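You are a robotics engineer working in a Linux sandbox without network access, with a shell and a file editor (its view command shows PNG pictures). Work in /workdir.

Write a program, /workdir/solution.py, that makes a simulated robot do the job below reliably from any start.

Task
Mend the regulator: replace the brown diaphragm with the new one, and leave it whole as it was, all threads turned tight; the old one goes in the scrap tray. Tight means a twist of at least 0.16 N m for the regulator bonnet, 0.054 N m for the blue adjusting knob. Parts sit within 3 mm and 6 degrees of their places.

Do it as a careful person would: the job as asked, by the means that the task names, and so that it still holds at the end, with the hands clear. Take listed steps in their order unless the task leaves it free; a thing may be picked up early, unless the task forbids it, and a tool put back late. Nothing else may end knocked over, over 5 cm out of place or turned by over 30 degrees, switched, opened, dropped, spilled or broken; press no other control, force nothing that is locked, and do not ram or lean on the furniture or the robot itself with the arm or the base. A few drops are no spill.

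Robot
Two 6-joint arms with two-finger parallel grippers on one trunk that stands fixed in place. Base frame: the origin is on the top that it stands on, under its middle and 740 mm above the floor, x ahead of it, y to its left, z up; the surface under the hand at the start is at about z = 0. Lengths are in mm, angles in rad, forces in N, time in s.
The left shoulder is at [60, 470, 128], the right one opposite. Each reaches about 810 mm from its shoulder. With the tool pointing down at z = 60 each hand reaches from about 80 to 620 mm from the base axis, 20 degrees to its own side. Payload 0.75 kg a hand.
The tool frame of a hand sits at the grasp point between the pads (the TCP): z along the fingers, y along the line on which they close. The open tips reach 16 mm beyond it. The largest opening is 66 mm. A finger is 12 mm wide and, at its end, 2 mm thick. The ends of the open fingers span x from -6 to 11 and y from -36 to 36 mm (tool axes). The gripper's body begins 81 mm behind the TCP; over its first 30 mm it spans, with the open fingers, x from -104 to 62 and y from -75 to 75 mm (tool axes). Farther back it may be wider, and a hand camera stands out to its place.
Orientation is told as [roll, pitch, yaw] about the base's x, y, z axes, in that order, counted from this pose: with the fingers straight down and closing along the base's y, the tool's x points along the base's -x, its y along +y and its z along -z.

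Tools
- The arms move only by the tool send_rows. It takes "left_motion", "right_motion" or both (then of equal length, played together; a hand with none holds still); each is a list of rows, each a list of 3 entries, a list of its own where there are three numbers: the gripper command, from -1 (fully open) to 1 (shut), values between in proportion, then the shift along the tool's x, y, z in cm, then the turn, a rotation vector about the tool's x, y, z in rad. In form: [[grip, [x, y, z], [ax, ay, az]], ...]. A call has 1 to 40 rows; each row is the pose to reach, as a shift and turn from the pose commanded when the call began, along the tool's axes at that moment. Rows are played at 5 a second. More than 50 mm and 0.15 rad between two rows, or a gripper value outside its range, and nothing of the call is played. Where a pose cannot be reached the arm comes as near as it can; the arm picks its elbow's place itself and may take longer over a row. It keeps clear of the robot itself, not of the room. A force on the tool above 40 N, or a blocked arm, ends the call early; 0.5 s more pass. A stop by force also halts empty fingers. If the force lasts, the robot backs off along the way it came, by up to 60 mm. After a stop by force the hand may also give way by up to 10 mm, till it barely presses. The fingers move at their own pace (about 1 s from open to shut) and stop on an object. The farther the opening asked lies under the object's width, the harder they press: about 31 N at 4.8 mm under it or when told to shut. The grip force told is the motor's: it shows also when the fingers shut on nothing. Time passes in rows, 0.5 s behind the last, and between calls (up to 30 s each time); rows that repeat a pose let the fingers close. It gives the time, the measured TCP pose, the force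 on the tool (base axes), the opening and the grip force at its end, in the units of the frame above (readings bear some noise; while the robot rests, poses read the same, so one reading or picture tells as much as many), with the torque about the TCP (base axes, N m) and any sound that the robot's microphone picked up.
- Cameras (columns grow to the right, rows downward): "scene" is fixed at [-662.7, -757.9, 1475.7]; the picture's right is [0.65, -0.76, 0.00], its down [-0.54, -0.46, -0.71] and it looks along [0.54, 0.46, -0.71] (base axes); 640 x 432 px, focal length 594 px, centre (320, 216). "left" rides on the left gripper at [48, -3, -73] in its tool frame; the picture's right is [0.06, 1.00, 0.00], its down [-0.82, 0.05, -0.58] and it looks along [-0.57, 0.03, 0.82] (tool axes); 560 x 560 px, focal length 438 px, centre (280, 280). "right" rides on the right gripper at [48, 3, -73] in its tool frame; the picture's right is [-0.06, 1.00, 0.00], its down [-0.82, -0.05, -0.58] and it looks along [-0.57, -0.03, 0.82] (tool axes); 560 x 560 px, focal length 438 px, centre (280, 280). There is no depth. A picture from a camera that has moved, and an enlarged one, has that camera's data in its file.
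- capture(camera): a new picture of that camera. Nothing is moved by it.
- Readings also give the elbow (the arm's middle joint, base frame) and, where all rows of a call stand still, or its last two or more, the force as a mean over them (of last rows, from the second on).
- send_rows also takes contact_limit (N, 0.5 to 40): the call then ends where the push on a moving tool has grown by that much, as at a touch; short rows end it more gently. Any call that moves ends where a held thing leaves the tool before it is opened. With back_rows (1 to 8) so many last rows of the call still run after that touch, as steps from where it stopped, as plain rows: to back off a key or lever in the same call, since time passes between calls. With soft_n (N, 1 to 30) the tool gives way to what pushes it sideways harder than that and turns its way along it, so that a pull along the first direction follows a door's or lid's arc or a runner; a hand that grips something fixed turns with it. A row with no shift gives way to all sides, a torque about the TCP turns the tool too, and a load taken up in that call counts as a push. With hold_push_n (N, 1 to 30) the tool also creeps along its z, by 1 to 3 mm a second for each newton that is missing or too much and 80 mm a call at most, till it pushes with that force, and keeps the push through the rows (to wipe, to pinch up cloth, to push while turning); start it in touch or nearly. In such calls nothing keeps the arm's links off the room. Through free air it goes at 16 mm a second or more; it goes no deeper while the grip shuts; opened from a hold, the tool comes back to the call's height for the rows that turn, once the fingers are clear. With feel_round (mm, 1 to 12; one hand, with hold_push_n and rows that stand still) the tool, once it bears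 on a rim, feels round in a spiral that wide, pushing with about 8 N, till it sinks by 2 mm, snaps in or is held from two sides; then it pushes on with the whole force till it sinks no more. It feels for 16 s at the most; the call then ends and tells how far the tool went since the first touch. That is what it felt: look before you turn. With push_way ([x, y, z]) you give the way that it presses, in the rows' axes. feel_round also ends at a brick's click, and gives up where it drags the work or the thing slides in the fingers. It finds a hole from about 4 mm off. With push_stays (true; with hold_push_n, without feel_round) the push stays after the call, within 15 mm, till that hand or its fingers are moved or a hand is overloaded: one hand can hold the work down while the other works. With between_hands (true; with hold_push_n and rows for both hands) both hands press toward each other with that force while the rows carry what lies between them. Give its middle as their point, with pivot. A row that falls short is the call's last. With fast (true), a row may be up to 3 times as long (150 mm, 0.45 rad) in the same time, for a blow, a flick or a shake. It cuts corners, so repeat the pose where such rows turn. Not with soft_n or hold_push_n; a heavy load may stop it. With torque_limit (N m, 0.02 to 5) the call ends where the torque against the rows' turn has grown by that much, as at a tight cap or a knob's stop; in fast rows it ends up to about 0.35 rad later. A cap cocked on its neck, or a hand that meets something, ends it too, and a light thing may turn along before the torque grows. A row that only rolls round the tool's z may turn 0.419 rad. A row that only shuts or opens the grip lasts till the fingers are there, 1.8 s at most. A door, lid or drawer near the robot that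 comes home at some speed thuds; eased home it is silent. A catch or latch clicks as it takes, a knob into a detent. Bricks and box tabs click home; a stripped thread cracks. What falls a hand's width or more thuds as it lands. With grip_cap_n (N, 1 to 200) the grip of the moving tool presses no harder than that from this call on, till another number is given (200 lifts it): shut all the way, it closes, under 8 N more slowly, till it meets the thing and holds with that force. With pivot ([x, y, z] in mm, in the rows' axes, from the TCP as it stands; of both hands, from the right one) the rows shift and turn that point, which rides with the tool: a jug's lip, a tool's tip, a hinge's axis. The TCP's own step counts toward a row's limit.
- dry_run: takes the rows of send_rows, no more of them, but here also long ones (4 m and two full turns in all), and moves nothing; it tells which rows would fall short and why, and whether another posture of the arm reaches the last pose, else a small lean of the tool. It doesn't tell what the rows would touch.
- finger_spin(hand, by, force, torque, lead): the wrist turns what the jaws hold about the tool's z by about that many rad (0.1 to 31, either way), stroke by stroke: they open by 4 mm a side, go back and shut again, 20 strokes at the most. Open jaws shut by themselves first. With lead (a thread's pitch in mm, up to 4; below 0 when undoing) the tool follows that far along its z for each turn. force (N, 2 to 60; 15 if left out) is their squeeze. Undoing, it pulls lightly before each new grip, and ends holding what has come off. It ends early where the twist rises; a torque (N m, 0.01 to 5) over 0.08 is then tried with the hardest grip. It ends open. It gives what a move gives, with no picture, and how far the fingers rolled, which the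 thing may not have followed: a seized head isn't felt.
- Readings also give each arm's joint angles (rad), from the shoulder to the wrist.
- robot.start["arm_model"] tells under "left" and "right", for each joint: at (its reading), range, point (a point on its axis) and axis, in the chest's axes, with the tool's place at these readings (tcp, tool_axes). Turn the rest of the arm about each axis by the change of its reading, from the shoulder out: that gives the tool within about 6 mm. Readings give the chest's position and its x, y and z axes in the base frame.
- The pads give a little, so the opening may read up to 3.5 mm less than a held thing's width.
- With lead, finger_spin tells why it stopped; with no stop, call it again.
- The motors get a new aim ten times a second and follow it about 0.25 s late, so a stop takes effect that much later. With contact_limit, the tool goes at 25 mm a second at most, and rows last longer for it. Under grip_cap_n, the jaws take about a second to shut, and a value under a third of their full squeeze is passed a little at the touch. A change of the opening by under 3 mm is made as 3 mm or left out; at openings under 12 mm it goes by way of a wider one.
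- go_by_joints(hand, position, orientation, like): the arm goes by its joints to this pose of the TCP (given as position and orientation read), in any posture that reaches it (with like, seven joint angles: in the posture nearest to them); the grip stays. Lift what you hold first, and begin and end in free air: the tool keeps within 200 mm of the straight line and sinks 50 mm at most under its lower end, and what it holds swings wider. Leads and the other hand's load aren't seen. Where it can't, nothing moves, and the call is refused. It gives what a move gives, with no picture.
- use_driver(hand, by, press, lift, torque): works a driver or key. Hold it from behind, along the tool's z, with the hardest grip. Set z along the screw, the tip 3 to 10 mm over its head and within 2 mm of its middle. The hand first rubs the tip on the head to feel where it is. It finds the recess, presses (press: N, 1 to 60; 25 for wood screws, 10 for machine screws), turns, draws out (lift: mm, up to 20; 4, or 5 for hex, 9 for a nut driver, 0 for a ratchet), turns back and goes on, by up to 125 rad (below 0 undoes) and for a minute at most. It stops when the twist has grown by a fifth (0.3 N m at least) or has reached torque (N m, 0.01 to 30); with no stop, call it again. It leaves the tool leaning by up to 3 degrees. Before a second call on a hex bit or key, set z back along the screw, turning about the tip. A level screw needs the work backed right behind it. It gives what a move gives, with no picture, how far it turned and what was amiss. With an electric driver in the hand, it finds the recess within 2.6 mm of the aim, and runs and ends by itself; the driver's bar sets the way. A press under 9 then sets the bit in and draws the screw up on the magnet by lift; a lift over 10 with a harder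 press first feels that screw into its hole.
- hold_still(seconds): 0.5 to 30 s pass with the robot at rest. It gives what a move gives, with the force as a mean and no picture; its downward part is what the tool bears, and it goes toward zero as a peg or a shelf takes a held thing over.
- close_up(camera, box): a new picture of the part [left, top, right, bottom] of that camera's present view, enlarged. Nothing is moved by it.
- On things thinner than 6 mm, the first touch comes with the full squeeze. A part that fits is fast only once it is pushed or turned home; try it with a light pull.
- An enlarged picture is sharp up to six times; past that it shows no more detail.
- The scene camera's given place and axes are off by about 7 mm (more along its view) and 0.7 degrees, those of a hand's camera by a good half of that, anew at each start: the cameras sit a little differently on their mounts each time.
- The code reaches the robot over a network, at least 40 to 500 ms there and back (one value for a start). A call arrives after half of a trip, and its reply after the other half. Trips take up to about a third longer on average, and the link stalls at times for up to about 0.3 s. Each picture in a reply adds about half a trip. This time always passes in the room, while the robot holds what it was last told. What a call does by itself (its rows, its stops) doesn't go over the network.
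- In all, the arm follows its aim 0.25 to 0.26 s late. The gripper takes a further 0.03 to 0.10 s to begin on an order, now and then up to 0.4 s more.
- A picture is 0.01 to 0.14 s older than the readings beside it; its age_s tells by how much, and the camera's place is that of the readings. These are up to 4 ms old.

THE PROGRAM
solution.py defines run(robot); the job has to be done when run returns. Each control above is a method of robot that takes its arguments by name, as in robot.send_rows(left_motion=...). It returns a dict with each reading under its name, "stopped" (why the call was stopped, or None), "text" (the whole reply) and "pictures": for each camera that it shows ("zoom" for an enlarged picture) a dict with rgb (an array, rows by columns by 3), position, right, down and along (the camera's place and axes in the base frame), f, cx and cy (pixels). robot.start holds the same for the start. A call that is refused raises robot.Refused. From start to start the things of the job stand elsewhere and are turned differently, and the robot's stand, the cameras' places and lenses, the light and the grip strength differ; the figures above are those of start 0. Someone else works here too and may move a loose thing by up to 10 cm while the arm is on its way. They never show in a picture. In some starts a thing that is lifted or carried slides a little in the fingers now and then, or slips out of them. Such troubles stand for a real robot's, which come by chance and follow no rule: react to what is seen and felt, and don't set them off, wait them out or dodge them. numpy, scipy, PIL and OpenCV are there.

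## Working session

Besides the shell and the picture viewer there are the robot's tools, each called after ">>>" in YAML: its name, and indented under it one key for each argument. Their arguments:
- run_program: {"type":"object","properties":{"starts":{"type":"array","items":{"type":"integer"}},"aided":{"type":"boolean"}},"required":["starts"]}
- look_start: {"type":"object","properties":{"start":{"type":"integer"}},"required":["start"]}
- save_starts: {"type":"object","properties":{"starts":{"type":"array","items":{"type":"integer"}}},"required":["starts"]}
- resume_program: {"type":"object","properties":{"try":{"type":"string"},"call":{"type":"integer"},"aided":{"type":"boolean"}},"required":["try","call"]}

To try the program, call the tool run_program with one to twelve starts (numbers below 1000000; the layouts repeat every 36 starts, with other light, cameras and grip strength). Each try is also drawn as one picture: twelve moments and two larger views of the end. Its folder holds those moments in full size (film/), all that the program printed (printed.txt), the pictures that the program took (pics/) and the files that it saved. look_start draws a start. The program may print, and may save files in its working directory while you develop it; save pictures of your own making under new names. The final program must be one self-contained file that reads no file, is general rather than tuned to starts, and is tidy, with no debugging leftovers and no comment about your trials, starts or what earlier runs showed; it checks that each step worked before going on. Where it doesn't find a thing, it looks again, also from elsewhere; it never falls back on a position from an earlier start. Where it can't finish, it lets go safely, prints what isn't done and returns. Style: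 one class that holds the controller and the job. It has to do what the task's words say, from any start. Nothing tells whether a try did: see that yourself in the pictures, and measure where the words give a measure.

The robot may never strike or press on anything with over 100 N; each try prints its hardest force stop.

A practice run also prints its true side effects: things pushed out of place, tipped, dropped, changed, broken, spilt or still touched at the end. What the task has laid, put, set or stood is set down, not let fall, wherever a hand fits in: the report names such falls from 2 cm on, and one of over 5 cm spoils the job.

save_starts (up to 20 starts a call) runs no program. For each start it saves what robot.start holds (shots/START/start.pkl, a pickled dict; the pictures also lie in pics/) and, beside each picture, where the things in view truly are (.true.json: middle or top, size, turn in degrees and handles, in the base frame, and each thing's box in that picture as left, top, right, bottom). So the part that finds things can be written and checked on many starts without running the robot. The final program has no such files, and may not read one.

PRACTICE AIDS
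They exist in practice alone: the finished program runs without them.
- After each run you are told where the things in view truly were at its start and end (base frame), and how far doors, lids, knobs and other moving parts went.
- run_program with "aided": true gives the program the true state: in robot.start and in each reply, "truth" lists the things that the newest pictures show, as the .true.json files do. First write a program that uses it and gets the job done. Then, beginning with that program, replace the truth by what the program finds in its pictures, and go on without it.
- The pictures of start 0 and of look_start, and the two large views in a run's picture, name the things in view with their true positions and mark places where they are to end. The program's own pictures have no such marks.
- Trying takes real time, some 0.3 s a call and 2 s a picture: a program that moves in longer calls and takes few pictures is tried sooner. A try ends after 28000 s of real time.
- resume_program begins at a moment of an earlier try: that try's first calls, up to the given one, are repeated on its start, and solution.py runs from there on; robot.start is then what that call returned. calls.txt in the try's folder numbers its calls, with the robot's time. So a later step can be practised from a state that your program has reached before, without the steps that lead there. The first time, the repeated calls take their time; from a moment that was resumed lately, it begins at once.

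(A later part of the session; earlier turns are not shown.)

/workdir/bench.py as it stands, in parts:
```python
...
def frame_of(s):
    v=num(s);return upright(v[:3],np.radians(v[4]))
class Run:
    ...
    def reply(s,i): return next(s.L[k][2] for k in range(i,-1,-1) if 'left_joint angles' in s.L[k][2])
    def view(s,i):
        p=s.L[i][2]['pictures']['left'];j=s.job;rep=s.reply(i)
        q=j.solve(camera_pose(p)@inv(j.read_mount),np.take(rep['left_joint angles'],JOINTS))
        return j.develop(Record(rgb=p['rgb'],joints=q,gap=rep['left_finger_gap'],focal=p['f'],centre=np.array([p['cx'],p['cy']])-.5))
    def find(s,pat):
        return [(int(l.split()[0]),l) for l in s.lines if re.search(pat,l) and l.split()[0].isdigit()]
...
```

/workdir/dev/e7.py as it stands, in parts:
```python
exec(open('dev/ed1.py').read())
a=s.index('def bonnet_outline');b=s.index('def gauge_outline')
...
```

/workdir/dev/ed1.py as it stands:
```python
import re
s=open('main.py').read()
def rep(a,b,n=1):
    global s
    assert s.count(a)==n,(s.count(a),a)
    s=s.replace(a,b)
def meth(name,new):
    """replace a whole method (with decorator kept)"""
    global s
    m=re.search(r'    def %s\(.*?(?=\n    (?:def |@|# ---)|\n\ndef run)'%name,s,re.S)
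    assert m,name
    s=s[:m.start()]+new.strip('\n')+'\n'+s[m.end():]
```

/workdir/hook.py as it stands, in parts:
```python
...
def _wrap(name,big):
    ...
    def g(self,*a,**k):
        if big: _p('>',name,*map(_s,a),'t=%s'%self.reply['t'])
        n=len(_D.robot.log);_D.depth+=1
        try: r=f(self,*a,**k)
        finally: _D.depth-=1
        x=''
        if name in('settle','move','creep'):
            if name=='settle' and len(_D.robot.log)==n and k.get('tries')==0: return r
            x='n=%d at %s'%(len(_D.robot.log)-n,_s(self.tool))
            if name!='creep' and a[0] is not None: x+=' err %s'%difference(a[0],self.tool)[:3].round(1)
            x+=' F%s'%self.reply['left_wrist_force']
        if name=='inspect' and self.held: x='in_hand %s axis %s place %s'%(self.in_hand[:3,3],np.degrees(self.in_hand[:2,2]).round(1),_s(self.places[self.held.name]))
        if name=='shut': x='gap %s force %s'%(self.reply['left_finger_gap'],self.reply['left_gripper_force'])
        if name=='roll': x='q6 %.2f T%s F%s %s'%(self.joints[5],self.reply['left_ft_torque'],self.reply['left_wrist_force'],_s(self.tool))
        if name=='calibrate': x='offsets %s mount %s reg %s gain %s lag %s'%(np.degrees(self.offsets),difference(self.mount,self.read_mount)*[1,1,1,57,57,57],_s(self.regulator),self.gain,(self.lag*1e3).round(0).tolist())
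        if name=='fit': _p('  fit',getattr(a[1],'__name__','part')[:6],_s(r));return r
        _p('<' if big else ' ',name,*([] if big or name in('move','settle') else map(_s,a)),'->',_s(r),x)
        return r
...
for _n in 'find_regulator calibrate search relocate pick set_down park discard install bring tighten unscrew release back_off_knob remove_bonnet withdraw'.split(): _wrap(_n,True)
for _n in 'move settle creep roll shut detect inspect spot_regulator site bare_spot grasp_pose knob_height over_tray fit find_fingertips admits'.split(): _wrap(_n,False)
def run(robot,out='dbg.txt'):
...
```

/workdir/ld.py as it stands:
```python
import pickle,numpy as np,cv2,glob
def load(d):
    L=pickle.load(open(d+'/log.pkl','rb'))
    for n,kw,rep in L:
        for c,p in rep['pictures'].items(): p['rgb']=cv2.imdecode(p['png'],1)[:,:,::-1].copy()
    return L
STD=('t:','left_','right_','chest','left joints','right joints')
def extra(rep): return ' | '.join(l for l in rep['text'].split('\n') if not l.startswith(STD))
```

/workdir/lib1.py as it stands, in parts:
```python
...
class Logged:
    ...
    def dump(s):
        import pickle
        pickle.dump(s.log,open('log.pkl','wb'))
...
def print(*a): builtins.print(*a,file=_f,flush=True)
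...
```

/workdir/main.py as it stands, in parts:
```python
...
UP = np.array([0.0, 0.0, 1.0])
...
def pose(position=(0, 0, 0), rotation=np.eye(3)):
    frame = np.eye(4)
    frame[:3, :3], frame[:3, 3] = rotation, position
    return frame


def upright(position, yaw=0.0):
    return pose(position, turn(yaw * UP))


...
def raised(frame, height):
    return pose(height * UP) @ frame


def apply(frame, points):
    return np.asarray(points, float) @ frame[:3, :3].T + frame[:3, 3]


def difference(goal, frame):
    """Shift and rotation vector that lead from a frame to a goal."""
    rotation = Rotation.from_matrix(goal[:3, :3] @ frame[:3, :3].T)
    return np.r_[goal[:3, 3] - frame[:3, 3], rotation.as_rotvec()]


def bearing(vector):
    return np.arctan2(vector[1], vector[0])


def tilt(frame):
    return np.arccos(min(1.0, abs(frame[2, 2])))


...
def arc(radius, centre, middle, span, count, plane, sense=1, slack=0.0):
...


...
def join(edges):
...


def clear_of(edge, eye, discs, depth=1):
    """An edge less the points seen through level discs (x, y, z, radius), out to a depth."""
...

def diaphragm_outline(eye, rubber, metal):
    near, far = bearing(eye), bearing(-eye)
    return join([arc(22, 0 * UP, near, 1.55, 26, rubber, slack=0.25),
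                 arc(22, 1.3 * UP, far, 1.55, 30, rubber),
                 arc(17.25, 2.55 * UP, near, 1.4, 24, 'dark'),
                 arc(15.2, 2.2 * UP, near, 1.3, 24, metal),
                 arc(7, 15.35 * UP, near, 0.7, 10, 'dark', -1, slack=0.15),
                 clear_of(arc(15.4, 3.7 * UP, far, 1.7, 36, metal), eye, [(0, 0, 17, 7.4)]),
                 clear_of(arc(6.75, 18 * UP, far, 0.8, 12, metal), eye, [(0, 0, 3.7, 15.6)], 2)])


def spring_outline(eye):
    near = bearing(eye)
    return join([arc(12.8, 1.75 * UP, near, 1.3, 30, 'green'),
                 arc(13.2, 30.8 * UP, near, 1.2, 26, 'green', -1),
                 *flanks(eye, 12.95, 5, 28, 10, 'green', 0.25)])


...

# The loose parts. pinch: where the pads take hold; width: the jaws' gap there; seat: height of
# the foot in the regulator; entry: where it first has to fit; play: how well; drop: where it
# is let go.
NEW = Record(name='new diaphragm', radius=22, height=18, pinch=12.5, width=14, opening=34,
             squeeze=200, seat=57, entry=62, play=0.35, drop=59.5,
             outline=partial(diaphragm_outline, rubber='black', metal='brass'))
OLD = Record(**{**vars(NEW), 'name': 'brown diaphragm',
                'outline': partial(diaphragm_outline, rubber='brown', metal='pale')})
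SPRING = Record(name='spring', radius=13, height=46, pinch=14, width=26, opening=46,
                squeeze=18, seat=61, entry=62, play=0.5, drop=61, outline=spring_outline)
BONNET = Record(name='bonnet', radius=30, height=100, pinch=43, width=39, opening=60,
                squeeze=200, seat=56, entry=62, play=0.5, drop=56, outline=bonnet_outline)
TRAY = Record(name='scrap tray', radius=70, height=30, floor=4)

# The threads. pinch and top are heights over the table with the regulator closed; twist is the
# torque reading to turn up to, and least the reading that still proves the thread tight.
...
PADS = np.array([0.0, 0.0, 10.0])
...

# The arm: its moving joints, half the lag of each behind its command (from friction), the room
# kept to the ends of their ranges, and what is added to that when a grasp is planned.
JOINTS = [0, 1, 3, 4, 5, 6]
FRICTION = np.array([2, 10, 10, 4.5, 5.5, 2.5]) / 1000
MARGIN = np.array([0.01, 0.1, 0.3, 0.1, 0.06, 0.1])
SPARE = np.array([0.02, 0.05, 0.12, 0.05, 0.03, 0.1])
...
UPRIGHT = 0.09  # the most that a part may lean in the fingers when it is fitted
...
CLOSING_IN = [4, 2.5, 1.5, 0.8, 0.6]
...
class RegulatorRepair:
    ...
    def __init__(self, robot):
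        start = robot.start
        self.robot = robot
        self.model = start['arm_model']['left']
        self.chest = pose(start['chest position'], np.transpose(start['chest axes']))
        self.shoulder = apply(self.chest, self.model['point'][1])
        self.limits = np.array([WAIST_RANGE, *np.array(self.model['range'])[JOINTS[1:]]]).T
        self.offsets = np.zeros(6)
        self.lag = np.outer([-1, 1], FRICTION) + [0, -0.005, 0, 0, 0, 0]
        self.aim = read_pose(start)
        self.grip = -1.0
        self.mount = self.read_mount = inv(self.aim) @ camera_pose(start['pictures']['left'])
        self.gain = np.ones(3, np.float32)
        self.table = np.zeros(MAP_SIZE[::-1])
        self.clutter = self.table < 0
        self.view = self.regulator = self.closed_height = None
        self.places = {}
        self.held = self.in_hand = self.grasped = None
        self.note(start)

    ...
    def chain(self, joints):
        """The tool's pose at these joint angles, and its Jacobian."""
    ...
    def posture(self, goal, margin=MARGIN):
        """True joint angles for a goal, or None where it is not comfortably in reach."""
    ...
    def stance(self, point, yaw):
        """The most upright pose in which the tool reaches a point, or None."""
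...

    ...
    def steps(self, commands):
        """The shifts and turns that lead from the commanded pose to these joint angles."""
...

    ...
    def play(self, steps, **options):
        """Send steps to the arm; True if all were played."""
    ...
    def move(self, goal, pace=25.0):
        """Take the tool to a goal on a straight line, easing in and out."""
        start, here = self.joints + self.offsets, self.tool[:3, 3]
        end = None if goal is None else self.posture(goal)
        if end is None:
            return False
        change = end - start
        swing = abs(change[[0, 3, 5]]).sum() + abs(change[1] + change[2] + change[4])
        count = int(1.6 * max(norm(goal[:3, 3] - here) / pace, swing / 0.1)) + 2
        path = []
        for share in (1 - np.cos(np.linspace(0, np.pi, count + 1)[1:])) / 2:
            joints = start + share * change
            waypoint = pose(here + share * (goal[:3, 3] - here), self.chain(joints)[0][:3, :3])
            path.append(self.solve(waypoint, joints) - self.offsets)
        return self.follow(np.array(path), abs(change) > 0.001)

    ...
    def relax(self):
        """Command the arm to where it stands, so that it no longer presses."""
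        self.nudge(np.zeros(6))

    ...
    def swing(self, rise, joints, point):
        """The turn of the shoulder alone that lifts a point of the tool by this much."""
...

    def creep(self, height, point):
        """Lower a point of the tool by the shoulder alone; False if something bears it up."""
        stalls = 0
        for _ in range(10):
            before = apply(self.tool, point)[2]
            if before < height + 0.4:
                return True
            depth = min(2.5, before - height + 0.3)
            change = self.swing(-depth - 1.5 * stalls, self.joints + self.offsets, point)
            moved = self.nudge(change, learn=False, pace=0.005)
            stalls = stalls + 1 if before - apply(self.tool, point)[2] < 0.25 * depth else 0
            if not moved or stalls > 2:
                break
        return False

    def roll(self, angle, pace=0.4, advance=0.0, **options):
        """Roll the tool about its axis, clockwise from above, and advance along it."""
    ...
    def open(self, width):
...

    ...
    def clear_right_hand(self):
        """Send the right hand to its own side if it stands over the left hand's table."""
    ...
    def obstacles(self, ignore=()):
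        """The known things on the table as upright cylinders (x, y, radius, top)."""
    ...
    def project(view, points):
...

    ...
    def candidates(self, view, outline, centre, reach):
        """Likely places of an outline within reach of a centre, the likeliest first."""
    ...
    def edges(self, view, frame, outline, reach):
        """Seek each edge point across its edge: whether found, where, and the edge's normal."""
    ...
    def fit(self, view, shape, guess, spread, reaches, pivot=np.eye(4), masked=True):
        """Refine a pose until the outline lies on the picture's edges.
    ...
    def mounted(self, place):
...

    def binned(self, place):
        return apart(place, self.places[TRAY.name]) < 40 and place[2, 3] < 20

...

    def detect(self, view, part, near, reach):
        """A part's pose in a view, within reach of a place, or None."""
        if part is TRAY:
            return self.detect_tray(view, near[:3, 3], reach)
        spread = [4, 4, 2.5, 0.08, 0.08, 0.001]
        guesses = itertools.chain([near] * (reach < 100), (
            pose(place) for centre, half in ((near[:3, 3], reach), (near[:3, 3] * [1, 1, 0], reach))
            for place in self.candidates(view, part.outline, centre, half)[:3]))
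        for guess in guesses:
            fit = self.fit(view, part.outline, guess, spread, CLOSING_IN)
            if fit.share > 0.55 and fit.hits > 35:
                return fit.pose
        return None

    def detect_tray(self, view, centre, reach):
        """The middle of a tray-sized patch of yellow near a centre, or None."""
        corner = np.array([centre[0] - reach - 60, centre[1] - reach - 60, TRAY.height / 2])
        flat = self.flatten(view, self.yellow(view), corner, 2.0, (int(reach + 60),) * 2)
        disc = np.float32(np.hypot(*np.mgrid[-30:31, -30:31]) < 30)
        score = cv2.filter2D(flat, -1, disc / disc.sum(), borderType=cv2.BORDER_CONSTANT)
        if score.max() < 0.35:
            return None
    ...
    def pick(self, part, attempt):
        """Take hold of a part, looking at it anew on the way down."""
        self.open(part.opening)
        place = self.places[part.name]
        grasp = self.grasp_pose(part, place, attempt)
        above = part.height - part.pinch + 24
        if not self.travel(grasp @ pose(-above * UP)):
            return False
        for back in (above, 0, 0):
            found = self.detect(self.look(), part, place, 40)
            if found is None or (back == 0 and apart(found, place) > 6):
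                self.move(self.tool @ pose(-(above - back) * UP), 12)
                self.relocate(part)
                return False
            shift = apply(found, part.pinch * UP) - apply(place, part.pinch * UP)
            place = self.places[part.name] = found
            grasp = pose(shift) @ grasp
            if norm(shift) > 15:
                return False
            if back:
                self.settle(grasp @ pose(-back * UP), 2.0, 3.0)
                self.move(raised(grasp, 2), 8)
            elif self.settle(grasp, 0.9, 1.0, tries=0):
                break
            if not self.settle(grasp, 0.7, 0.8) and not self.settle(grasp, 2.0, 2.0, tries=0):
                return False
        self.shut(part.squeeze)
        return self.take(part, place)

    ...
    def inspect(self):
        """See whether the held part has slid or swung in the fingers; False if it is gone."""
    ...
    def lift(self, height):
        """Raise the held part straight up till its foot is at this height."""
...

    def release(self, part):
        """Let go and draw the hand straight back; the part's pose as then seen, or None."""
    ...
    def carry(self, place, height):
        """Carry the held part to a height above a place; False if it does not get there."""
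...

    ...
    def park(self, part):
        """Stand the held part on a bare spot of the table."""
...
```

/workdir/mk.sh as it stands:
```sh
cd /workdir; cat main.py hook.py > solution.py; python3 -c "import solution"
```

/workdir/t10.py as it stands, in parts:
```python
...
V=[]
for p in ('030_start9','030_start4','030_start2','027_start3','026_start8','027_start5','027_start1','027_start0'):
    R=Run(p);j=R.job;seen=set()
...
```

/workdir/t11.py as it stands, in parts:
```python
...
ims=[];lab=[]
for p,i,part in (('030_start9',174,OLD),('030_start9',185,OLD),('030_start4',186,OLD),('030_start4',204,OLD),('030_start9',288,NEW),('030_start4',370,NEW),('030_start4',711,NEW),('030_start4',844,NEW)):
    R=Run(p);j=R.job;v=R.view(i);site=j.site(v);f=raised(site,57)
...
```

```bash
cd /workdir && cp main.py old/main_031.py && cat > dev/e8.py <<'EOF'
exec(open('dev/ed1.py').read())
rep('''# The arm: its moving joints, half the lag of each behind its command (from friction), the room
# kept to the ends of their ranges, and what is added to that when a grasp is planned.''',
'''# The arm: its moving joints, how far friction holds each behind its command, how far a step
# scatters, the room kept to the ends of the ranges, and what is added to that for a grasp.''')
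rep('''FRICTION = np.array([2, 10, 10, 4.5, 5.5, 2.5]) / 1000
''','''FRICTION = np.array([2.2, 11, 9, 3.8, 5, 2.5]) / 1000
SCATTER = np.array([1.4, 1.8, 1.8, 2.0, 2.4, 2.0]) / 1000
''')
rep('''        self.lag = np.outer([-1, 1], FRICTION) + [0, -0.005, 0, 0, 0, 0]
''','''        self.sag, self.drag = np.array([0, -0.006, 0, 0, 0, 0]), FRICTION
''')
meth('follow','''
    def follow(self, path, moving, learning):
        """Lead the joints along a path, each command ahead by the lag that its joint will have."""
        origin = self.joints
        way = np.sign(np.diff(path, axis=0, prepend=[origin])) * moving
        commands = np.clip(path + self.sag + way * self.drag, *self.limits)
        for first in range(0, len(commands), 24):
            if not self.play(self.steps(commands[first:first + 24])):
                if not self.reply['stopped']:
                    back = self.steps([origin])
                    self.play(back / max(1, norm(back[0, :3]) / 30, norm(back[0, 3:]) / 0.12))
                return False
        short = learning * (path[-1] - self.joints)
        self.sag = self.sag + 0.7 * short
        self.drag = np.clip(self.drag + 0.3 * short * way[-1], 0.4 * FRICTION, 1.8 * FRICTION)
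        return True
''')
rep("return self.follow(np.array(path), abs(change) > 0.001)","return self.follow(np.array(path), abs(change) > 0.001, 0.6)")
meth('nudge','''
    def nudge(self, joints, moving, learning=0.0, pace=0.012):
        count = int(abs(joints - self.joints).max() / pace) + 1
        return self.follow(np.linspace(self.joints, joints, count + 1)[1:], moving, learning)
''')
rep("self.nudge(np.zeros(6))","self.nudge(self.joints, False)")
meth('settle','''
    def settle(self, goal, across, along, point=PADS, tries=10):
        """Bring a point of the tool to where the goal has it, within these tolerances.

        Every joint that moves adds some scatter, so each step uses as few as will do.
        """
        def worst(error):
            return max(norm(error[:2]), abs(error[2]), norm(error[3:5]), abs(error[5]))

        weights = 1 / np.array([across, across, along, 0.03, 0.03, 0.08])
        stuck = np.zeros(6)
        for remaining in range(tries, -1, -1):
            tool, jacobian = self.chain(self.joints + self.offsets)
            jacobian[:3] += np.cross(jacobian[3:].T, tool[:3, :3] @ point).T
            jacobian *= weights[:, None]
            error = difference(goal @ pose(point), tool @ pose(point)) * weights
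            if worst(error) < 1:
                return True
            if not remaining or norm(error[:3] / weights[:3]) > 25:
                return False
            options = []
            for chosen in list(itertools.product((False, True), repeat=6))[1:]:
                chosen, change = np.array(chosen), np.zeros(6)
                change[chosen] = np.linalg.lstsq(jacobian[:, chosen], error, rcond=None)[0]
                left = jacobian @ change - error
                scatter = (jacobian ** 2).sum(0) @ (SCATTER ** 2 * chosen + (0.05 * change) ** 2)
                if worst(left) < 0.85:
                    options.append((2 * left @ left + scatter + 0.05 * chosen.sum(), change))
            change, before = min(options, key=lambda option: option[0])[1], self.joints
            boost = np.where(stuck * change > 0, 0.6 * stuck * SCATTER, 0)
            if not self.nudge(before + change + boost, change != 0, 0.3):
                return False
            idle = (self.joints - before) * np.sign(change) < 0.4 * abs(change)
            stuck = idle * (np.sign(change) + stuck * (stuck * change > 0))
''')
meth('creep','''
    def creep(self, height, point):
        """Lower a point of the tool by the shoulder alone; False if something bears it up."""
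        start, stalls = self.joints, 0
        for _ in range(10):
            before = apply(self.tool, point)[2]
            if before < height + 0.4:
                return True
            depth = min(3.0, before - height + 0.3)
            change = self.swing(-depth - 1.5 * stalls, self.joints + self.offsets, point)
            moved = self.nudge(np.where(change, self.joints + change, start), change != 0, pace=0.005)
            stalls = stalls + 1 if before - apply(self.tool, point)[2] < 0.25 * depth else 0
            if not moved or stalls > 2:
                break
        return False
''')
open('main.py','w').write(s)
EOF
python3 dev/e8.py && sed -i 's/gain %s lag %s/gain %s sag %s drag %s/; s/(self.lag\*1e3).round(0).tolist())/(self.sag*1e3).round(0),(self.drag*1e3).round(0))/' hook.py && cat > dev/id2.py <<'EOF'

def run(robot):
    import pickle
    np.set_printoptions(suppress=True,precision=1,linewidth=200)
    calls=[]
    class J(RegulatorRepair):
        def nudge(s,joints,moving,*a,**k):
            q0=s.joints.copy();r=super().nudge(joints,moving,*a,**k)
            calls.append(((joints-q0)*1e3,(s.joints-q0)*1e3));return r
    j=J(robot)
    j.clear_right_hand()
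    rng=np.random.default_rng(0);foot=np.array([0,0,22.]);N=[];log=[]
    j.move(j.stance([250,200,280],0))
    for base in ([300,120,190],[160,300,190],[200,90,190]):
        j.move(j.stance([*base[:2],260],0))
        for k in range(5):
            g=j.stance(np.array(base)+rng.normal(0,2,3),0)
            j.move(raised(g,25)@pose([rng.normal(0,3),rng.normal(0,3),0]),8);j.move(raised(g,3),6)
            n=len(calls);ok=j.settle(g,0.55,1.2,foot);m=len(calls)-n
            e0=difference(g@pose(foot),j.tool@pose(foot))[:3];p0=apply(j.tool,foot);q=j.joints+j.offsets
            n2=len(calls);j.creep(p0[2]-3,foot);p1=apply(j.tool,foot)
            exp=apply(j.chain(q+j.swing(p1[2]-p0[2],q,foot))[0],foot)
            print(base[:2],ok,m,'e',e0,'creep',len(calls)-n2,'dz %.1f'%(p1[2]-p0[2]),'drift %.2f'%norm((p1-exp)[:2]),'tilt %.1f'%np.degrees(tilt(j.tool)))
            log.append(calls[n:])
    pickle.dump(log,open('id.pkl','wb'));print('sag',j.sag*1e3,'drag',j.drag*1e3)
EOF
cat main.py dev/id2.py > solution.py; python3 -c "import solution"
```

```text
(no output)
```

>>> run_program:
  starts: [4,9]
  aided: true

```text
start 4: the program ran to its end; ended at 147 s after 99 calls; force stops 0; side effects: none; picture: runs/032_start4/film.png
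truly, at the start (base frame, mm): new diaphragm middle [342.0, -29.0, 9.0], turned 39.0 degrees; regulator bonnet middle [300.0, 120.0, 84.0], turned -90.0 degrees; blue adjusting knob middle [300.0, 120.0, 129.0], turned -90.0 degrees; scrap tray top [218.0, -81.0, 4.0], turned -68.0 degrees; scrap tray middle [218.0, -81.0, 15.0], turned -68.0 degrees; leaflet middle [629.0, 160.0, 133.0], turned -90.0 degrees; work gloves middle [568.0, 526.0, 13.0], turned -170.0 degrees; blue hose plug middle [418.0, -355.0, 9.0], turned -90.0 degrees
truly, at the end (base frame, mm): regulator bonnet middle [300.0, 120.0, 84.0], turned -90.0 degrees; scrap tray top [218.0, -81.0, 4.0], turned -68.0 degrees; scrap tray middle [218.0, -81.0, 15.0], turned -68.0 degrees; red hose middle [325.0, -487.0, 5.0]; red hose plug middle [418.0, -415.0, 9.0], turned -90.0 degrees; red hose plug middle [418.0, -560.0, 9.0], turned -90.0 degrees; blue hose plug middle [418.0, -355.0, 9.0], turned -90.0 degrees; leaflet middle [629.0, 160.0, 133.0], turned -90.0 degrees
[300, 120] True 3 e [-0.5  0.1 -0.1] creep 1 dz -3.1 drift 0.52 tilt 0.8
[300, 120] True 1 e [-0.2  0.4 -0.5] creep 1 dz -3.5 drift 0.39 tilt 0.9
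[300, 120] True 2 e [-0.2 -0.5 -0.4] creep 1 dz -2.8 drift 0.55 tilt 0.6
[300, 120] True 1 e [ 0.3 -0.1  0.4] creep 2 dz -2.9 drift 0.13 tilt 1.0
[300, 120] True 1 e [ 0.2 -0.1 -0. ] creep 3 dz -2.9 drift 0.35 tilt 0.7
[160, 300] True 1 e [ 0.2 -0.4  0.5] creep 1 dz -3.3 drift 0.45 tilt 1.4
[160, 300] True 3 e [-0.2  0.3 -0.3] creep 1 dz -3.2 drift 0.07 tilt 1.0
[160, 300] True 3 e [-0.1 -0.2  0.1] creep 2 dz -2.9 drift 0.17 tilt 1.8
[160, 300] True 1 e [-0.3  0.1 -0.6] creep 1 dz -3.1 drift 0.25 tilt 1.5
[160, 300] True 3 e [ 0.2  0.2 -0.4] creep 2 dz -3.4 drift 0.37 tilt 1.8
[200, 90] True 1 e [ 0.3 -0.4  1.2] creep 2 dz -3.4 drift 0.32 tilt 1.2
[200, 90] True 1 e [-0.1  0.1 -0.8] creep 3 dz -4.2 drift 0.14 tilt 1.0
[200, 90] True 1 e [ 0.2  0.2 -0.3] creep 4 dz -7.0 drift 0.37 tilt 1.1
[200, 90] False 10 e [-1.   2.7 -0.2] creep 3 dz -5.0 drift 0.62 tilt 0.2
[200, 90] True 2 e [-0.3  0.2  1. ] creep 3 dz -4.5 drift 0.40 tilt 1.1
sag [ -5.2 -10.2   1.6  12.8  -2.5  -5.1] drag [ 1.8 11.6  7.9  2.1  3.4  2.6]

start 9: the program ran to its end; ended at 150 s after 100 calls; force stops 0; side effects: none; picture: runs/032_start9/film.png
truly, at the start (base frame, mm): new diaphragm middle [152.0, -41.0, 9.0], turned 156.0 degrees; regulator bonnet middle [200.0, 120.0, 84.0], turned -90.0 degrees; blue adjusting knob middle [200.0, 120.0, 129.0], turned -90.0 degrees; scrap tray top [141.0, -166.0, 4.0], turned -29.0 degrees; leaflet middle [413.0, 178.0, 133.0], turned -86.0 degrees; scrap tray middle [141.0, -166.0, 15.0], turned -29.0 degrees; work gloves middle [468.0, 526.0, 13.0], turned -170.0 degrees; blue hose plug middle [318.0, -355.0, 9.0], turned -90.0 degrees
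truly, at the end (base frame, mm): new diaphragm middle [152.0, -41.0, 9.0], turned 156.0 degrees; regulator bonnet middle [200.0, 120.0, 84.0], turned -90.0 degrees; blue adjusting knob middle [200.0, 120.0, 129.0], turned -90.0 degrees; scrap tray top [141.0, -166.0, 4.0], turned -29.0 degrees; leaflet middle [413.0, 178.0, 133.0], turned -86.0 degrees; red hose plug middle [318.0, -415.0, 9.0], turned -90.0 degrees; red hose middle [225.0, -487.0, 5.0]; red hose plug middle [318.0, -560.0, 9.0], turned -90.0 degrees; blue hose plug middle [318.0, -355.0, 9.0], turned -90.0 degrees; scrap tray middle [141.0, -166.0, 15.0], turned -29.0 degrees; hose chart middle [580.0, -650.0, 148.0], turned -90.0 degrees
[300, 120] True 4 e [-0.4  0.4 -0.4] creep 3 dz -2.8 drift 0.71 tilt 0.5
[300, 120] True 1 e [ 0.  -0.4 -1.1] creep 3 dz -3.6 drift 0.59 tilt 0.7
[300, 120] True 4 e [0.2 0.2 0.2] creep 2 dz -3.9 drift 0.56 tilt 0.5
[300, 120] True 1 e [ 0.1  0.2 -0.5] creep 1 dz -3.8 drift 0.21 tilt 0.9
[300, 120] True 4 e [ 0.1  0.1 -0.9] creep 1 dz -4.2 drift 0.14 tilt 0.5
[160, 300] True 0 e [-0.4  0.2 -1. ] creep 1 dz -2.7 drift 0.18 tilt 0.7
[160, 300] True 1 e [ 0.3 -0.2 -0.5] creep 2 dz -3.8 drift 0.30 tilt 1.8
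[160, 300] True 1 e [ 0.5  0.2 -0.3] creep 1 dz -3.5 drift 0.17 tilt 1.9
[160, 300] True 1 e [ 0.1 -0.1  0.4] creep 1 dz -3.6 drift 0.28 tilt 1.7
[160, 300] True 5 e [-0.2  0.   0.1] creep 1 dz -4.1 drift 0.23 tilt 1.4
[200, 90] True 9 e [ 0.2 -0.4  0.3] creep 3 dz -3.4 drift 0.37 tilt 1.0
[200, 90] True 2 e [ 0.2 -0.3 -0.4] creep 2 dz -2.9 drift 0.09 tilt 0.9
[200, 90] True 1 e [-0.3 -0.  -0. ] creep 2 dz -3.4 drift 0.17 tilt 1.0
[200, 90] True 1 e [-0.1 -0.5 -0.1] creep 4 dz -3.9 drift 1.14 tilt 0.7
[200, 90] True 2 e [ 0.1  0.2 -0.2] creep 1 dz -4.4 drift 0.39 tilt 0.8
sag [-3.9 -4.  -4.4 10.6 -0.  -4.2] drag [ 2.3 11.   7.1  1.5  2.7  1. ]
```

```bash
cd /workdir && python3 - <<'EOF'
import pickle,numpy as np
np.set_printoptions(suppress=True,precision=1,linewidth=220,sign=' ',floatmode='fixed')
f=lambda v:' '.join('%5.1f'%x for x in v)
for r,ks in (('032_start4',(12,13)),('032_start9',(10,13))):
    log=pickle.load(open('runs/%s/id.pkl'%r,'rb'))
    for k in ks:
        print(r,k)
        for a,b in log[k]: print(f(a),'|',f(b))
EOF
```

```text
032_start4 12
  0.0   6.7   2.9   0.0   0.0   0.0 |  -0.9   4.4   5.0   2.0  -3.4  -1.0
  0.0   7.4   0.0   0.0   0.0   0.0 |   0.0   6.7  -0.8  -0.9   2.3   1.1
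 -0.0   2.0   0.8   0.9  -2.3  -1.1 |   0.0   0.0   0.0   0.0   0.0   0.0
 -0.0   5.7   0.8   0.9  -2.3  -1.1 |  -0.3  -0.2   0.6   0.7  -2.3  -0.4
  0.3   9.1   0.2   0.2  -0.0  -0.7 |  -0.2  10.4   0.6  -0.6  -0.5   0.8
032_start4 13
  0.0  10.0   0.0  -3.9   0.0   0.0 |  -0.5   3.5   0.6   0.0  -4.1  -0.5
  0.0   4.7   3.9  -4.2   0.0   0.0 |  -0.1   5.5   3.3  -5.9  -1.4   0.4
  0.0  -2.7   1.7   3.0   0.0   0.0 |   0.7  -5.2   5.4   3.8   1.2   0.4
  0.0   0.0   0.0  -2.1  -5.7   0.0 |  -0.2  -0.9   1.5  -2.6 -11.1  -0.0
  0.0   0.0   0.0   0.0   3.5   0.0 |  -0.1   0.8  -1.0   0.0   0.3  -0.1
  0.0   0.0   0.0   0.0   6.0   0.0 |   0.1  -0.4   0.6  -0.0  -0.2   0.1
  0.0   0.0   0.0   0.0   6.8   0.0 |   0.1   0.3  -0.1   0.0  11.4   0.0
  0.0   0.0   0.0   0.0  -7.4   0.0 |   0.5  -0.2   0.3  -1.2  -2.6   0.6
  0.0   0.0   0.0   0.0  -6.5   0.0 |  -1.2  -0.5   0.0   0.7  -1.4  -1.2
  0.0   0.0   0.0   2.5  -6.7   0.0 |   0.8  -0.1  -0.6   0.8 -16.1   0.7
  0.0   7.4   0.0   0.0   0.0   0.0 |  -1.2   4.0   1.3  -0.7  -3.4  -1.1
  1.2   3.2  -1.3   0.7   3.4   1.1 |  -0.1   0.5   0.0   0.0  -0.5  -0.1
  1.3   6.4  -1.3   0.7   3.9   1.3 |   0.6   5.9   1.3  -0.3   2.2   0.6
032_start9 10
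  0.0  -6.7   1.4  -2.1   0.0   0.0 |  -0.2  -3.5   5.7  -0.0  -2.3  -0.2
  0.0  -4.6  -2.5  -3.0   0.0   0.0 |  -0.4  -0.2  -9.1  -4.8   2.2   0.0
  0.0   0.0   0.0   3.8   5.8   0.0 |   0.0  -0.0  -0.6   3.8   2.0  -0.3
  0.0  -1.8   3.7   0.0   0.0   0.0 |  -0.1  -0.3   0.4  -0.0  -0.1  -0.1
  0.0   0.0   0.0   0.0   4.0   0.0 |   0.5  -0.2   0.4  -0.6   7.1   0.5
  0.0   0.0   0.0   0.0  -3.6   0.0 |  -0.0   0.0  -0.1  -0.3 -10.7   0.0
  0.0  -3.4   6.0   0.0   0.0   0.0 |  -0.8  -4.5  12.8   0.7  -1.7  -0.9
  0.0   0.0  -5.5   0.0   0.0   0.0 |   0.8   0.8  -3.8  -0.6   1.7   0.8
  0.0   0.0  -3.0   0.0   0.0   0.0 |  -0.3  -0.3  -1.2   0.7  -0.3  -0.4
  0.0   7.4   0.0   0.0   0.0   0.0 |  -0.0   0.1   0.9  -0.0  -1.0  -0.0
  0.0  11.1  -0.9   0.0   1.0   0.0 |  -0.0   3.3  -0.1  -3.3  -0.1   0.3
  0.0   4.2  -0.8   3.3   1.1  -0.3 |  -0.0   6.3  -2.6   1.7   3.3  -1.2
032_start9 13
  0.0   7.3   0.0  -4.4   0.0   0.0 |  -0.6   5.3   2.2  -4.3  -1.7  -2.3
  0.0   7.5   0.0   0.0   0.0   0.0 |   0.5   2.2   0.4   0.0  -2.6   2.5
 -0.5   5.7  -0.4  -0.0   2.6  -2.5 |   0.2   1.9   0.4  -0.7  -0.5   0.3
 -0.7   3.5  -0.8   0.7   3.0  -2.8 |   0.0   0.1   0.6  -0.0  -0.6   0.0
 -0.7   6.7  -1.4   0.7   3.7  -2.8 |  -0.5   4.4   0.1   4.9  -0.5  -2.9
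```

```bash
cd /workdir && cat > t12.py <<'EOF'
from bench import *
V=[]
for p in ('030_start9','030_start4','030_start2','027_start3','026_start8','027_start5'):
    R=Run(p);j=R.job;seen=set()
    for i,l in R.find(r'detect view \w+ diaphragm'):
        f=frame_of(l.split('diaphragm')[1])
        if f[2,3]<40 or i in seen: continue
        seen.add(i);v=R.view(i);V.append((p,i,j,v,OLD if 'brown' in l else NEW,j.site(v)))
X=np.array([17.25,2.55,15.2,2.2,7,15.35,15.4,3.7,6.1,18])
def core(eye,metal,X=X):
    near,far=bearing(eye),bearing(-eye)
    return [arc(X[0],X[1]*UP,near,1.4,24,'dark'),arc(X[2],X[3]*UP,near,1.3,24,metal),arc(X[4],X[5]*UP,near,0.7,10,'dark',-1,slack=.15),
      clear_of(arc(X[6],X[7]*UP,far,1.7,36,metal),eye,[(0,0,17,7.4)]),arc(X[8],X[9]*UP,near,np.pi,24,'any')]
for p,i,j,v,part,site in V:
    metal='pale' if part is OLD else 'brass';sh=lambda e:join(core(e,metal))
    f=j.fit(v,sh,raised(site,57),[1,1,1,.05,.05,.001],[2.5,1.5,.8,.6]);r=inv(site)@f.pose
    eye=apply(inv(f.pose),v.camera[:3,3]);st=[]
    for e in core(eye,metal):
        e=[np.array(c) for c in e];px=j.project(v,apply(f.pose,e[0]));ok=((px>3)&(px<556)).all(1);ok[ok]=v.free[tuple(px[ok].astype(int).T[::-1])]
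        fo,t,n=j.edges(v,f.pose,e,3);m=((px-t)*n).sum(1)/(v.focal/norm(eye));g=fo&ok
        st.append('%2d/%2d %5.2f'%((g&(abs(m)<.4)).sum(),ok.sum(),np.median(m[g]) if g.any() else 0))
    print(p[4:],i,metal,'d%3.0f'%norm(eye),r[:3,3].round(1),'t%.1f'%np.degrees(tilt(r)),f.hits,'%.2f'%f.share,' | '.join(st))
EOF
python3 t12.py
```

```text
start9 174 pale d134 [ 0.2  0.6 55.8] t0.0 85 0.72 15/24 -0.03 |  9/24  0.52 | 10/10 -0.05 | 35/36  0.08 | 14/24 -0.36
start9 178 pale d105 [ 0.3  0.6 56.1] t1.1 68 0.64 21/22 -0.01 |  7/24  0.44 | 10/10 -0.04 | 22/26  0.11 | 10/24 -0.36
start9 185 pale d106 [ 0.2  0.6 56.2] t0.5 79 0.75 22/22  0.01 |  4/24  0.30 | 10/10 -0.03 | 26/26  0.05 | 17/24 -0.25
start9 288 brass d135 [ 0.1  0.7 56.8] t0.4 100 0.85 14/24 -0.01 | 22/24  0.10 | 10/10  0.13 | 34/36  0.02 | 19/24 -0.24
start9 292 brass d137 [ 0.1  0.7 56.9] t0.6 97 0.82 12/24 -0.03 | 19/24  0.15 | 10/10 -0.00 | 34/36  0.02 | 19/24 -0.21
start9 297 brass d106 [ 0.3  0.7 56.6] t0.6 93 0.89 21/21  0.01 | 23/24  0.01 | 10/10 -0.21 | 26/26  0.01 | 14/24 -0.22
start9 482 brass d138 [-0.2 -0.3 56.8] t0.8 100 0.85 14/24 -0.03 | 22/24  0.07 | 10/10  0.07 | 34/36  0.01 | 18/24 -0.27
start4 186 pale d137 [-0.3  0.6 55.9] t0.8 77 0.65 11/24 -0.01 |  4/24  0.27 | 10/10 -0.05 | 35/36  0.05 | 15/24 -0.28
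start4 193 pale d107 [ 0.1  0.7 55.8] t0.7 65 0.64 18/20 -0.01 |  3/24  0.48 | 10/10 -0.08 | 21/22  0.04 | 13/24 -0.33
start4 200 pale d136 [-0.1  0.4 56.9] t1.9 71 0.60 16/24 -0.06 |  9/24  0.26 |  4/10  0.35 | 31/36  0.02 |  8/24 -0.43
start4 204 pale d106 [-0.6  0.2 58. ] t1.7 61 0.60 13/21 -0.03 |  9/24 -0.23 | 10/10 -0.13 | 13/23 -0.07 | 15/24 -0.31
start4 208 pale d351 [ 0.2  0.2 56.5] t2.6 95 0.81 11/24  0.16 | 24/24  0.01 |  0/10 -0.59 | 33/36  0.08 |  7/24 -0.84
start4 212 pale d134 [ 0.   0.6 56. ] t0.6 78 0.66 13/24  0.01 |  5/24  0.13 | 10/10 -0.04 | 36/36  0.07 | 13/24 -0.29
start4 216 pale d105 [ 0.1  1.  58.3] t2.5 45 0.42  8/22  0.01 |  5/24 -0.21 |  0/10 -0.49 | 20/28 -0.10 | 10/24 -0.11
start4 218 pale d107 [ 0.4  0.7 55.7] t0.9 69 0.66 20/21  0.01 |  3/24  0.54 | 10/10 -0.16 | 24/26  0.03 | 11/24 -0.25
start4 370 brass d140 [ 0.2 -0.3 56.7] t0.8 100 0.85 13/24  0.01 | 24/24  0.08 | 10/10  0.05 | 36/36  0.00 | 14/24 -0.18
start4 374 brass d142 [ 0.2 -0.4 56.7] t0.6 105 0.89 14/24 -0.02 | 24/24  0.11 | 10/10  0.03 | 36/36  0.01 | 20/24 -0.20
start4 377 brass d114 [ 0.2 -0.4 56.7] t0.2 96 0.87 24/24  0.01 | 20/24  0.02 | 10/10 -0.05 | 28/28  0.02 | 14/24 -0.28
start4 711 brass d138 [ 0.2  0.6 56.9] t0.8 96 0.81 12/24  0.01 | 24/24  0.08 | 10/10  0.06 | 36/36  0.01 | 13/24 -0.18
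start4 715 brass d139 [ 0.2  0.6 56.7] t0.7 100 0.85 12/24  0.03 | 24/24  0.10 | 10/10  0.01 | 36/36  0.00 | 17/24 -0.21
start4 719 brass d111 [ 0.2  0.7 56.8] t0.2 94 0.89 21/22  0.01 | 24/24 -0.01 | 10/10 -0.01 | 26/26  0.02 | 13/24 -0.34
start4 722 brass d108 [ 0.3  0.6 56.6] t0.4 92 0.88 20/21  0.02 | 22/24  0.01 | 10/10 -0.21 | 26/26  0.01 | 14/24 -0.25
start4 844 brass d138 [ 0.1 -0.  56.7] t0.8 99 0.84 13/24  0.01 | 24/24  0.07 | 10/10  0.03 | 36/36  0.00 | 14/24 -0.20
start2 150 pale d133 [ 0.4  0.  55.9] t1.2 86 0.73 17/24 -0.01 | 10/24  0.42 | 10/10  0.09 | 35/36  0.04 | 10/24 -0.38
start2 154 pale d103 [ 0.3  0.  56.3] t1.1 70 0.68 21/21 -0.01 |  4/24  0.48 | 10/10 -0.05 | 24/24  0.06 | 11/24 -0.38
start3 151 pale d139 [ 0.1  0.2 55.8] t0.5 93 0.79 19/24 -0.02 | 14/24  0.23 | 10/10  0.02 | 36/36  0.04 | 15/24 -0.29
start3 155 pale d108 [ 0.   0.3 56.1] t0.8 74 0.72 21/21 -0.03 |  5/24  0.49 | 10/10 -0.11 | 24/24  0.07 | 14/24 -0.27
start3 265 brass d139 [-0.2  0.4 56.3] t0.7 106 0.90 21/24 -0.06 | 24/24  0.14 | 10/10  0.04 | 35/36  0.02 | 15/24 -0.28
start8 149 pale d145 [ 0.4 -0.  55.5] t0.2 97 0.82 23/24 -0.03 | 15/24  0.31 | 10/10 -0.01 | 36/36  0.08 | 13/24 -0.31
start8 153 pale d115 [ 0.3  0.  56.1] t0.5 76 0.72 20/20 -0.01 |  2/24  0.57 | 10/10 -0.10 | 28/28  0.04 | 14/24 -0.29
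start8 160 pale d116 [ 0.4  0.1 55.9] t0.4 75 0.70 21/21 -0.02 |  4/24  0.51 | 10/10 -0.16 | 28/28  0.04 | 13/24 -0.30
start8 207 brass d144 [ 0.5  0.4 56.9] t0.6 111 0.94 22/24 -0.00 | 21/24  0.07 | 10/10  0.07 | 35/36  0.02 | 20/24 -0.22
start5 157 pale d132 [ 0.2 -0.  56.8] t0.4 78 0.66 13/24  0.13 |  8/24  0.21 | 10/10 -0.01 | 29/36  0.11 | 14/24 -0.22
start5 161 pale d105 [ 0.5  0.2 56.1] t1.1 74 0.70 21/21  0.01 |  8/24  0.41 | 10/10 -0.10 | 24/26  0.09 | 11/24 -0.26
start5 166 pale d104 [ 0.5  0.1 56.1] t1.1 78 0.74 21/21  0.01 | 13/24  0.16 | 10/10 -0.09 | 22/26  0.06 | 11/24 -0.21
```

```bash
cd /workdir && for r in 5.8 6.4; do sed "s/15.4,3.7,6.1,18/15.4,3.7,$r,18/" t12.py > /tmp/t12b.py; cp /tmp/t12b.py t12b.py; python3 t12b.py | awk 'NR%4==0' | cut -c1-60,110-; done; rm t12b.py
```

```text
start9 288 brass d136 [ 0.1  0.7 56.7] t0.6 83 0.70 13/24 -04/24 -0.49
start4 186 pale d137 [-0.3  0.6 55.9] t1.7 71 0.60 12/24 -0./24 -0.40
start4 208 pale d350 [ 0.2  0.3 56.6] t3.0 92 0.78 11/24  0./24 -1.21
start4 370 brass d140 [ 0.2 -0.3 56.7] t1.3 90 0.76 14/24  07/24 -0.42
start4 715 brass d139 [ 0.2  0.6 56.7] t1.1 88 0.75  9/24  06/24 -0.43
start2 150 pale d133 [ 0.5  0.  55.7] t2.0 83 0.70 18/24 -0./24 -0.32
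start3 265 brass d139 [-0.2  0.4 56.2] t1.2 96 0.81 22/24 -06/24 -0.49
start8 207 brass d144 [ 0.5  0.4 56.7] t1.0 93 0.79 21/24 -06/24 -0.56
start9 288 brass d136 [ 0.2  0.7 56.6] t0.4 99 0.84 15/24 -06/24  0.08
start4 186 pale d138 [-0.1  0.6 55.6] t0.6 85 0.72 12/24 -0./24 -0.01
start4 208 pale d351 [ 0.2  0.2 56.5] t2.6 93 0.79 11/24  0./24 -0.93
start4 370 brass d140 [ 0.2 -0.3 56.7] t0.3 100 0.85 13/24 -14/24  0.06
start4 715 brass d139 [ 0.3  0.6 56.6] t0.2 103 0.87 12/24 -19/24  0.08
start2 150 pale d133 [ 0.3  0.  55.9] t0.3 95 0.81 16/24  0./24  0.00
start3 265 brass d139 [-0.2  0.5 56.3] t0.1 110 0.93 23/24 -16/24  0.06
start8 207 brass d144 [ 0.5  0.4 56.9] t0.3 108 0.92 22/24 -15/24  0.07
```

```bash
cd /workdir && cat > dev/e9.py <<'EOF'
exec(open('dev/ed1.py').read())
a=s.index('def diaphragm_outline');b=s.index('def spring_outline')
s=s[:a]+'''def hub_outline(eye, metal):
    """A diaphragm's plate and peg, which stay in sight when it lies in the regulator."""
    near, far = bearing(eye), bearing(-eye)
    return join([arc(17.25, 2.55 * UP, near, 1.4, 24, 'dark'),
                 arc(15.2, 2.2 * UP, near, 1.3, 24, metal),
                 clear_of(arc(15.4, 3.7 * UP, far, 1.7, 36, metal), eye, [(0, 0, 17, 7.4)]),
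                 arc(7, 15.35 * UP, near, 0.7, 10, 'dark', -1, slack=0.15),
                 arc(6.35, 18 * UP, near, np.pi, 20, 'any')])


def diaphragm_outline(eye, metal, rubber):
    return join([hub_outline(eye, metal),
                 arc(22, 0 * UP, bearing(eye), 1.55, 26, rubber, slack=0.25),
                 arc(22, 1.3 * UP, bearing(-eye), 1.55, 30, rubber)])


'''+s[b:]
a=s.index('# The loose parts.');b=s.index("TRAY = Record")
s=s[:a]+'''# The loose parts. pinch: where the pads take hold; width: the jaws' gap there; seat: height of
# the foot in the regulator; play: how well it has to be centred; drop: where it is let go;
# core: the outline that shows when it is in the regulator.
RIM = 62
DIAPHRAGM = dict(radius=22, height=18, pinch=13, width=14, opening=34, squeeze=200, seat=57,
                 play=0.5, drop=59.5)
NEW = Record(name='new diaphragm', **DIAPHRAGM, core=partial(hub_outline, metal='brass'),
             outline=partial(diaphragm_outline, metal='brass', rubber='black'))
OLD = Record(name='brown diaphragm', **DIAPHRAGM, core=partial(hub_outline, metal='pale'),
             outline=partial(diaphragm_outline, metal='pale', rubber='brown'))
SPRING = Record(name='spring', radius=13, height=46, pinch=14, width=26, opening=46, squeeze=18,
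                seat=61, play=0.7, drop=61, core=spring_outline, outline=spring_outline)
BONNET = Record(name='bonnet', radius=30, height=100, pinch=43, width=39, opening=60, squeeze=200,
                seat=56, play=0.6, drop=56, core=bonnet_outline, outline=bonnet_outline)
'''+s[b:]
meth('detect','''
    def detect(self, view, part, near, reach):
        """A part's pose in a view, within reach of a place, or None."""
        if part is TRAY:
            return self.detect_tray(view, near[:3, 3], reach)
        if self.mounted(near):
            seat = raised(self.site(view), part.seat)
            fit = self.fit(view, part.core, seat, [1, 1, 1, 0.05, 0.05, 0.001], CLOSING_IN[1:])
            if fit.share > 0.55 and fit.hits > 35:
                level = upright([*fit.pose[:2, 3], seat[2, 3]])
                return level if self.seated(part, fit.pose) else fit.pose
        guesses = itertools.chain([near] * (reach < 100), (
            pose(place) for centre in (near[:3, 3], near[:3, 3] * [1, 1, 0])
            for place in self.candidates(view, part.outline, centre, reach)[:3]))
        for guess in guesses:
            fit = self.fit(view, part.core if self.mounted(guess) else part.outline, guess,
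                           [4, 4, 2.5, 0.08, 0.08, 0.001], CLOSING_IN)
            if fit.share > 0.55 and fit.hits > 35:
                return fit.pose
        return None
''')
rep('''    def binned(self, place):''','''    def seated(self, part, place):
        """Whether a pose, taken from the last view, is the part's own in the regulator."""
        place = inv(self.site(self.view)) @ place
        return norm(place[:2, 3]) < 2 and -2.5 < place[2, 3] - part.seat < 1.5 and tilt(place) < 0.06

    def binned(self, place):''')
rep('''            elif self.settle(grasp, 0.9, 1.0, tries=0):
                break
            if not self.settle(grasp, 0.7, 0.8) and not self.settle(grasp, 2.0, 2.0, tries=0):''',
'''            elif self.settle(grasp, 1.1, 1.4, tries=0):
                break
            if not self.settle(grasp, 0.9, 1.2) and not self.settle(grasp, 2.0, 2.0, tries=0):''')
meth('install','''
    def align(self, part, height, across):
        """Bring the held part over the regulator's axis, by sight of both; True if it was there.

        The last of the way is a swing of the shoulder, so the goal lies on that swing.
        """
        site, foot = self.site(self.view), self.in_hand[:3, 3]
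        low = RIM if height < RIM + 5 else height
        joints = self.posture(raised(site, low) @ inv(self.in_hand))
        if joints is None:
            raise RuntimeError('the regulator is out of reach')
        goal = self.chain(joints + self.swing(height - low, joints, foot))[0]
        if self.settle(goal, 1.3 * across, 1.6, foot, tries=0):
            return True
        if self.tool[2, 3] > goal[2, 3] + 7:
            self.move(raised(goal, 3), 6)
        self.settle(goal, across, max(1.3, 2 * across), foot)
        return False

    def install(self, part):
        """Lower the held part into its place in the regulator and see that it is seated."""
        def well_held():
            return self.inspect() and tilt(self.in_hand) < UPRIGHT

        things = self.obstacles()
        clear = things[norm(things[:, :2] - self.regulator[:2, 3], axis=1) < 20, 3].max() + 8
        if tilt(self.in_hand) < UPRIGHT and self.carry(self.regulator, clear + 4):
            stages = [clear, RIM + 15] if clear > RIM + 28 else [clear]
            for _ in range(10):
                if tilt(self.in_hand) > UPRIGHT:
                    break
                if stages:
                    self.align(part, stages.pop(0), 1.0)
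                elif self.align(part, RIM + 3, part.play):
                    self.creep(self.site(self.view)[2, 3] + part.drop, self.in_hand[:3, 3])
                    if well_held() and self.lowered(part):
                        found = self.release(part)
                        return found is not None and self.seated(part, found)
                if not (self.held and self.inspect()):
                    return False
            self.lift(clear)
        if self.held and self.inspect():
            self.park(part)
        return False

    def lowered(self, part):
        place = inv(self.site(self.view)) @ self.places[part.name]
        return place[2, 3] < part.drop + 1.5 and tilt(place) < 0.1
''')
open('main.py','w').write(s)
EOF
python3 dev/e9.py && sed -i "s/grasp_pose knob_height/grasp_pose align seated lowered knob_height/" hook.py && sh mk.sh && grep -n "entry" main.py
```

```text
(no output)
```

```bash
cd /workdir && cat > dev/e10.py <<'EOF'
exec(open('dev/ed1.py').read())
meth('install','''
    def install(self, part):
        """Lower the held part into its place in the regulator and see that it is seated."""
        things = self.obstacles()
        clear = things[norm(things[:, :2] - self.regulator[:2, 3], axis=1) < 20, 3].max() + 8
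        stages = [clear, RIM + 15] if clear > RIM + 28 else [clear]
        if tilt(self.in_hand) < UPRIGHT:
            if not self.carry(self.regulator, clear + 4):
                return False
            for _ in range(10):
                if tilt(self.in_hand) > UPRIGHT:
                    break
                if self.lowered(part):
                    found = self.release(part)
                    return found is not None and self.seated(part, found)
                if stages:
                    self.align(part, stages.pop(0), 1.0)
                elif self.align(part, RIM + 3, part.play):
                    self.creep(self.site(self.view)[2, 3] + part.drop, self.in_hand[:3, 3])
                if not self.inspect():
                    return False
            self.lift(clear)
        if self.inspect():
            self.park(part)
        return False
''')
open('main.py','w').write(s)
EOF
python3 dev/e10.py && sh mk.sh
```

```text
(no output)
```

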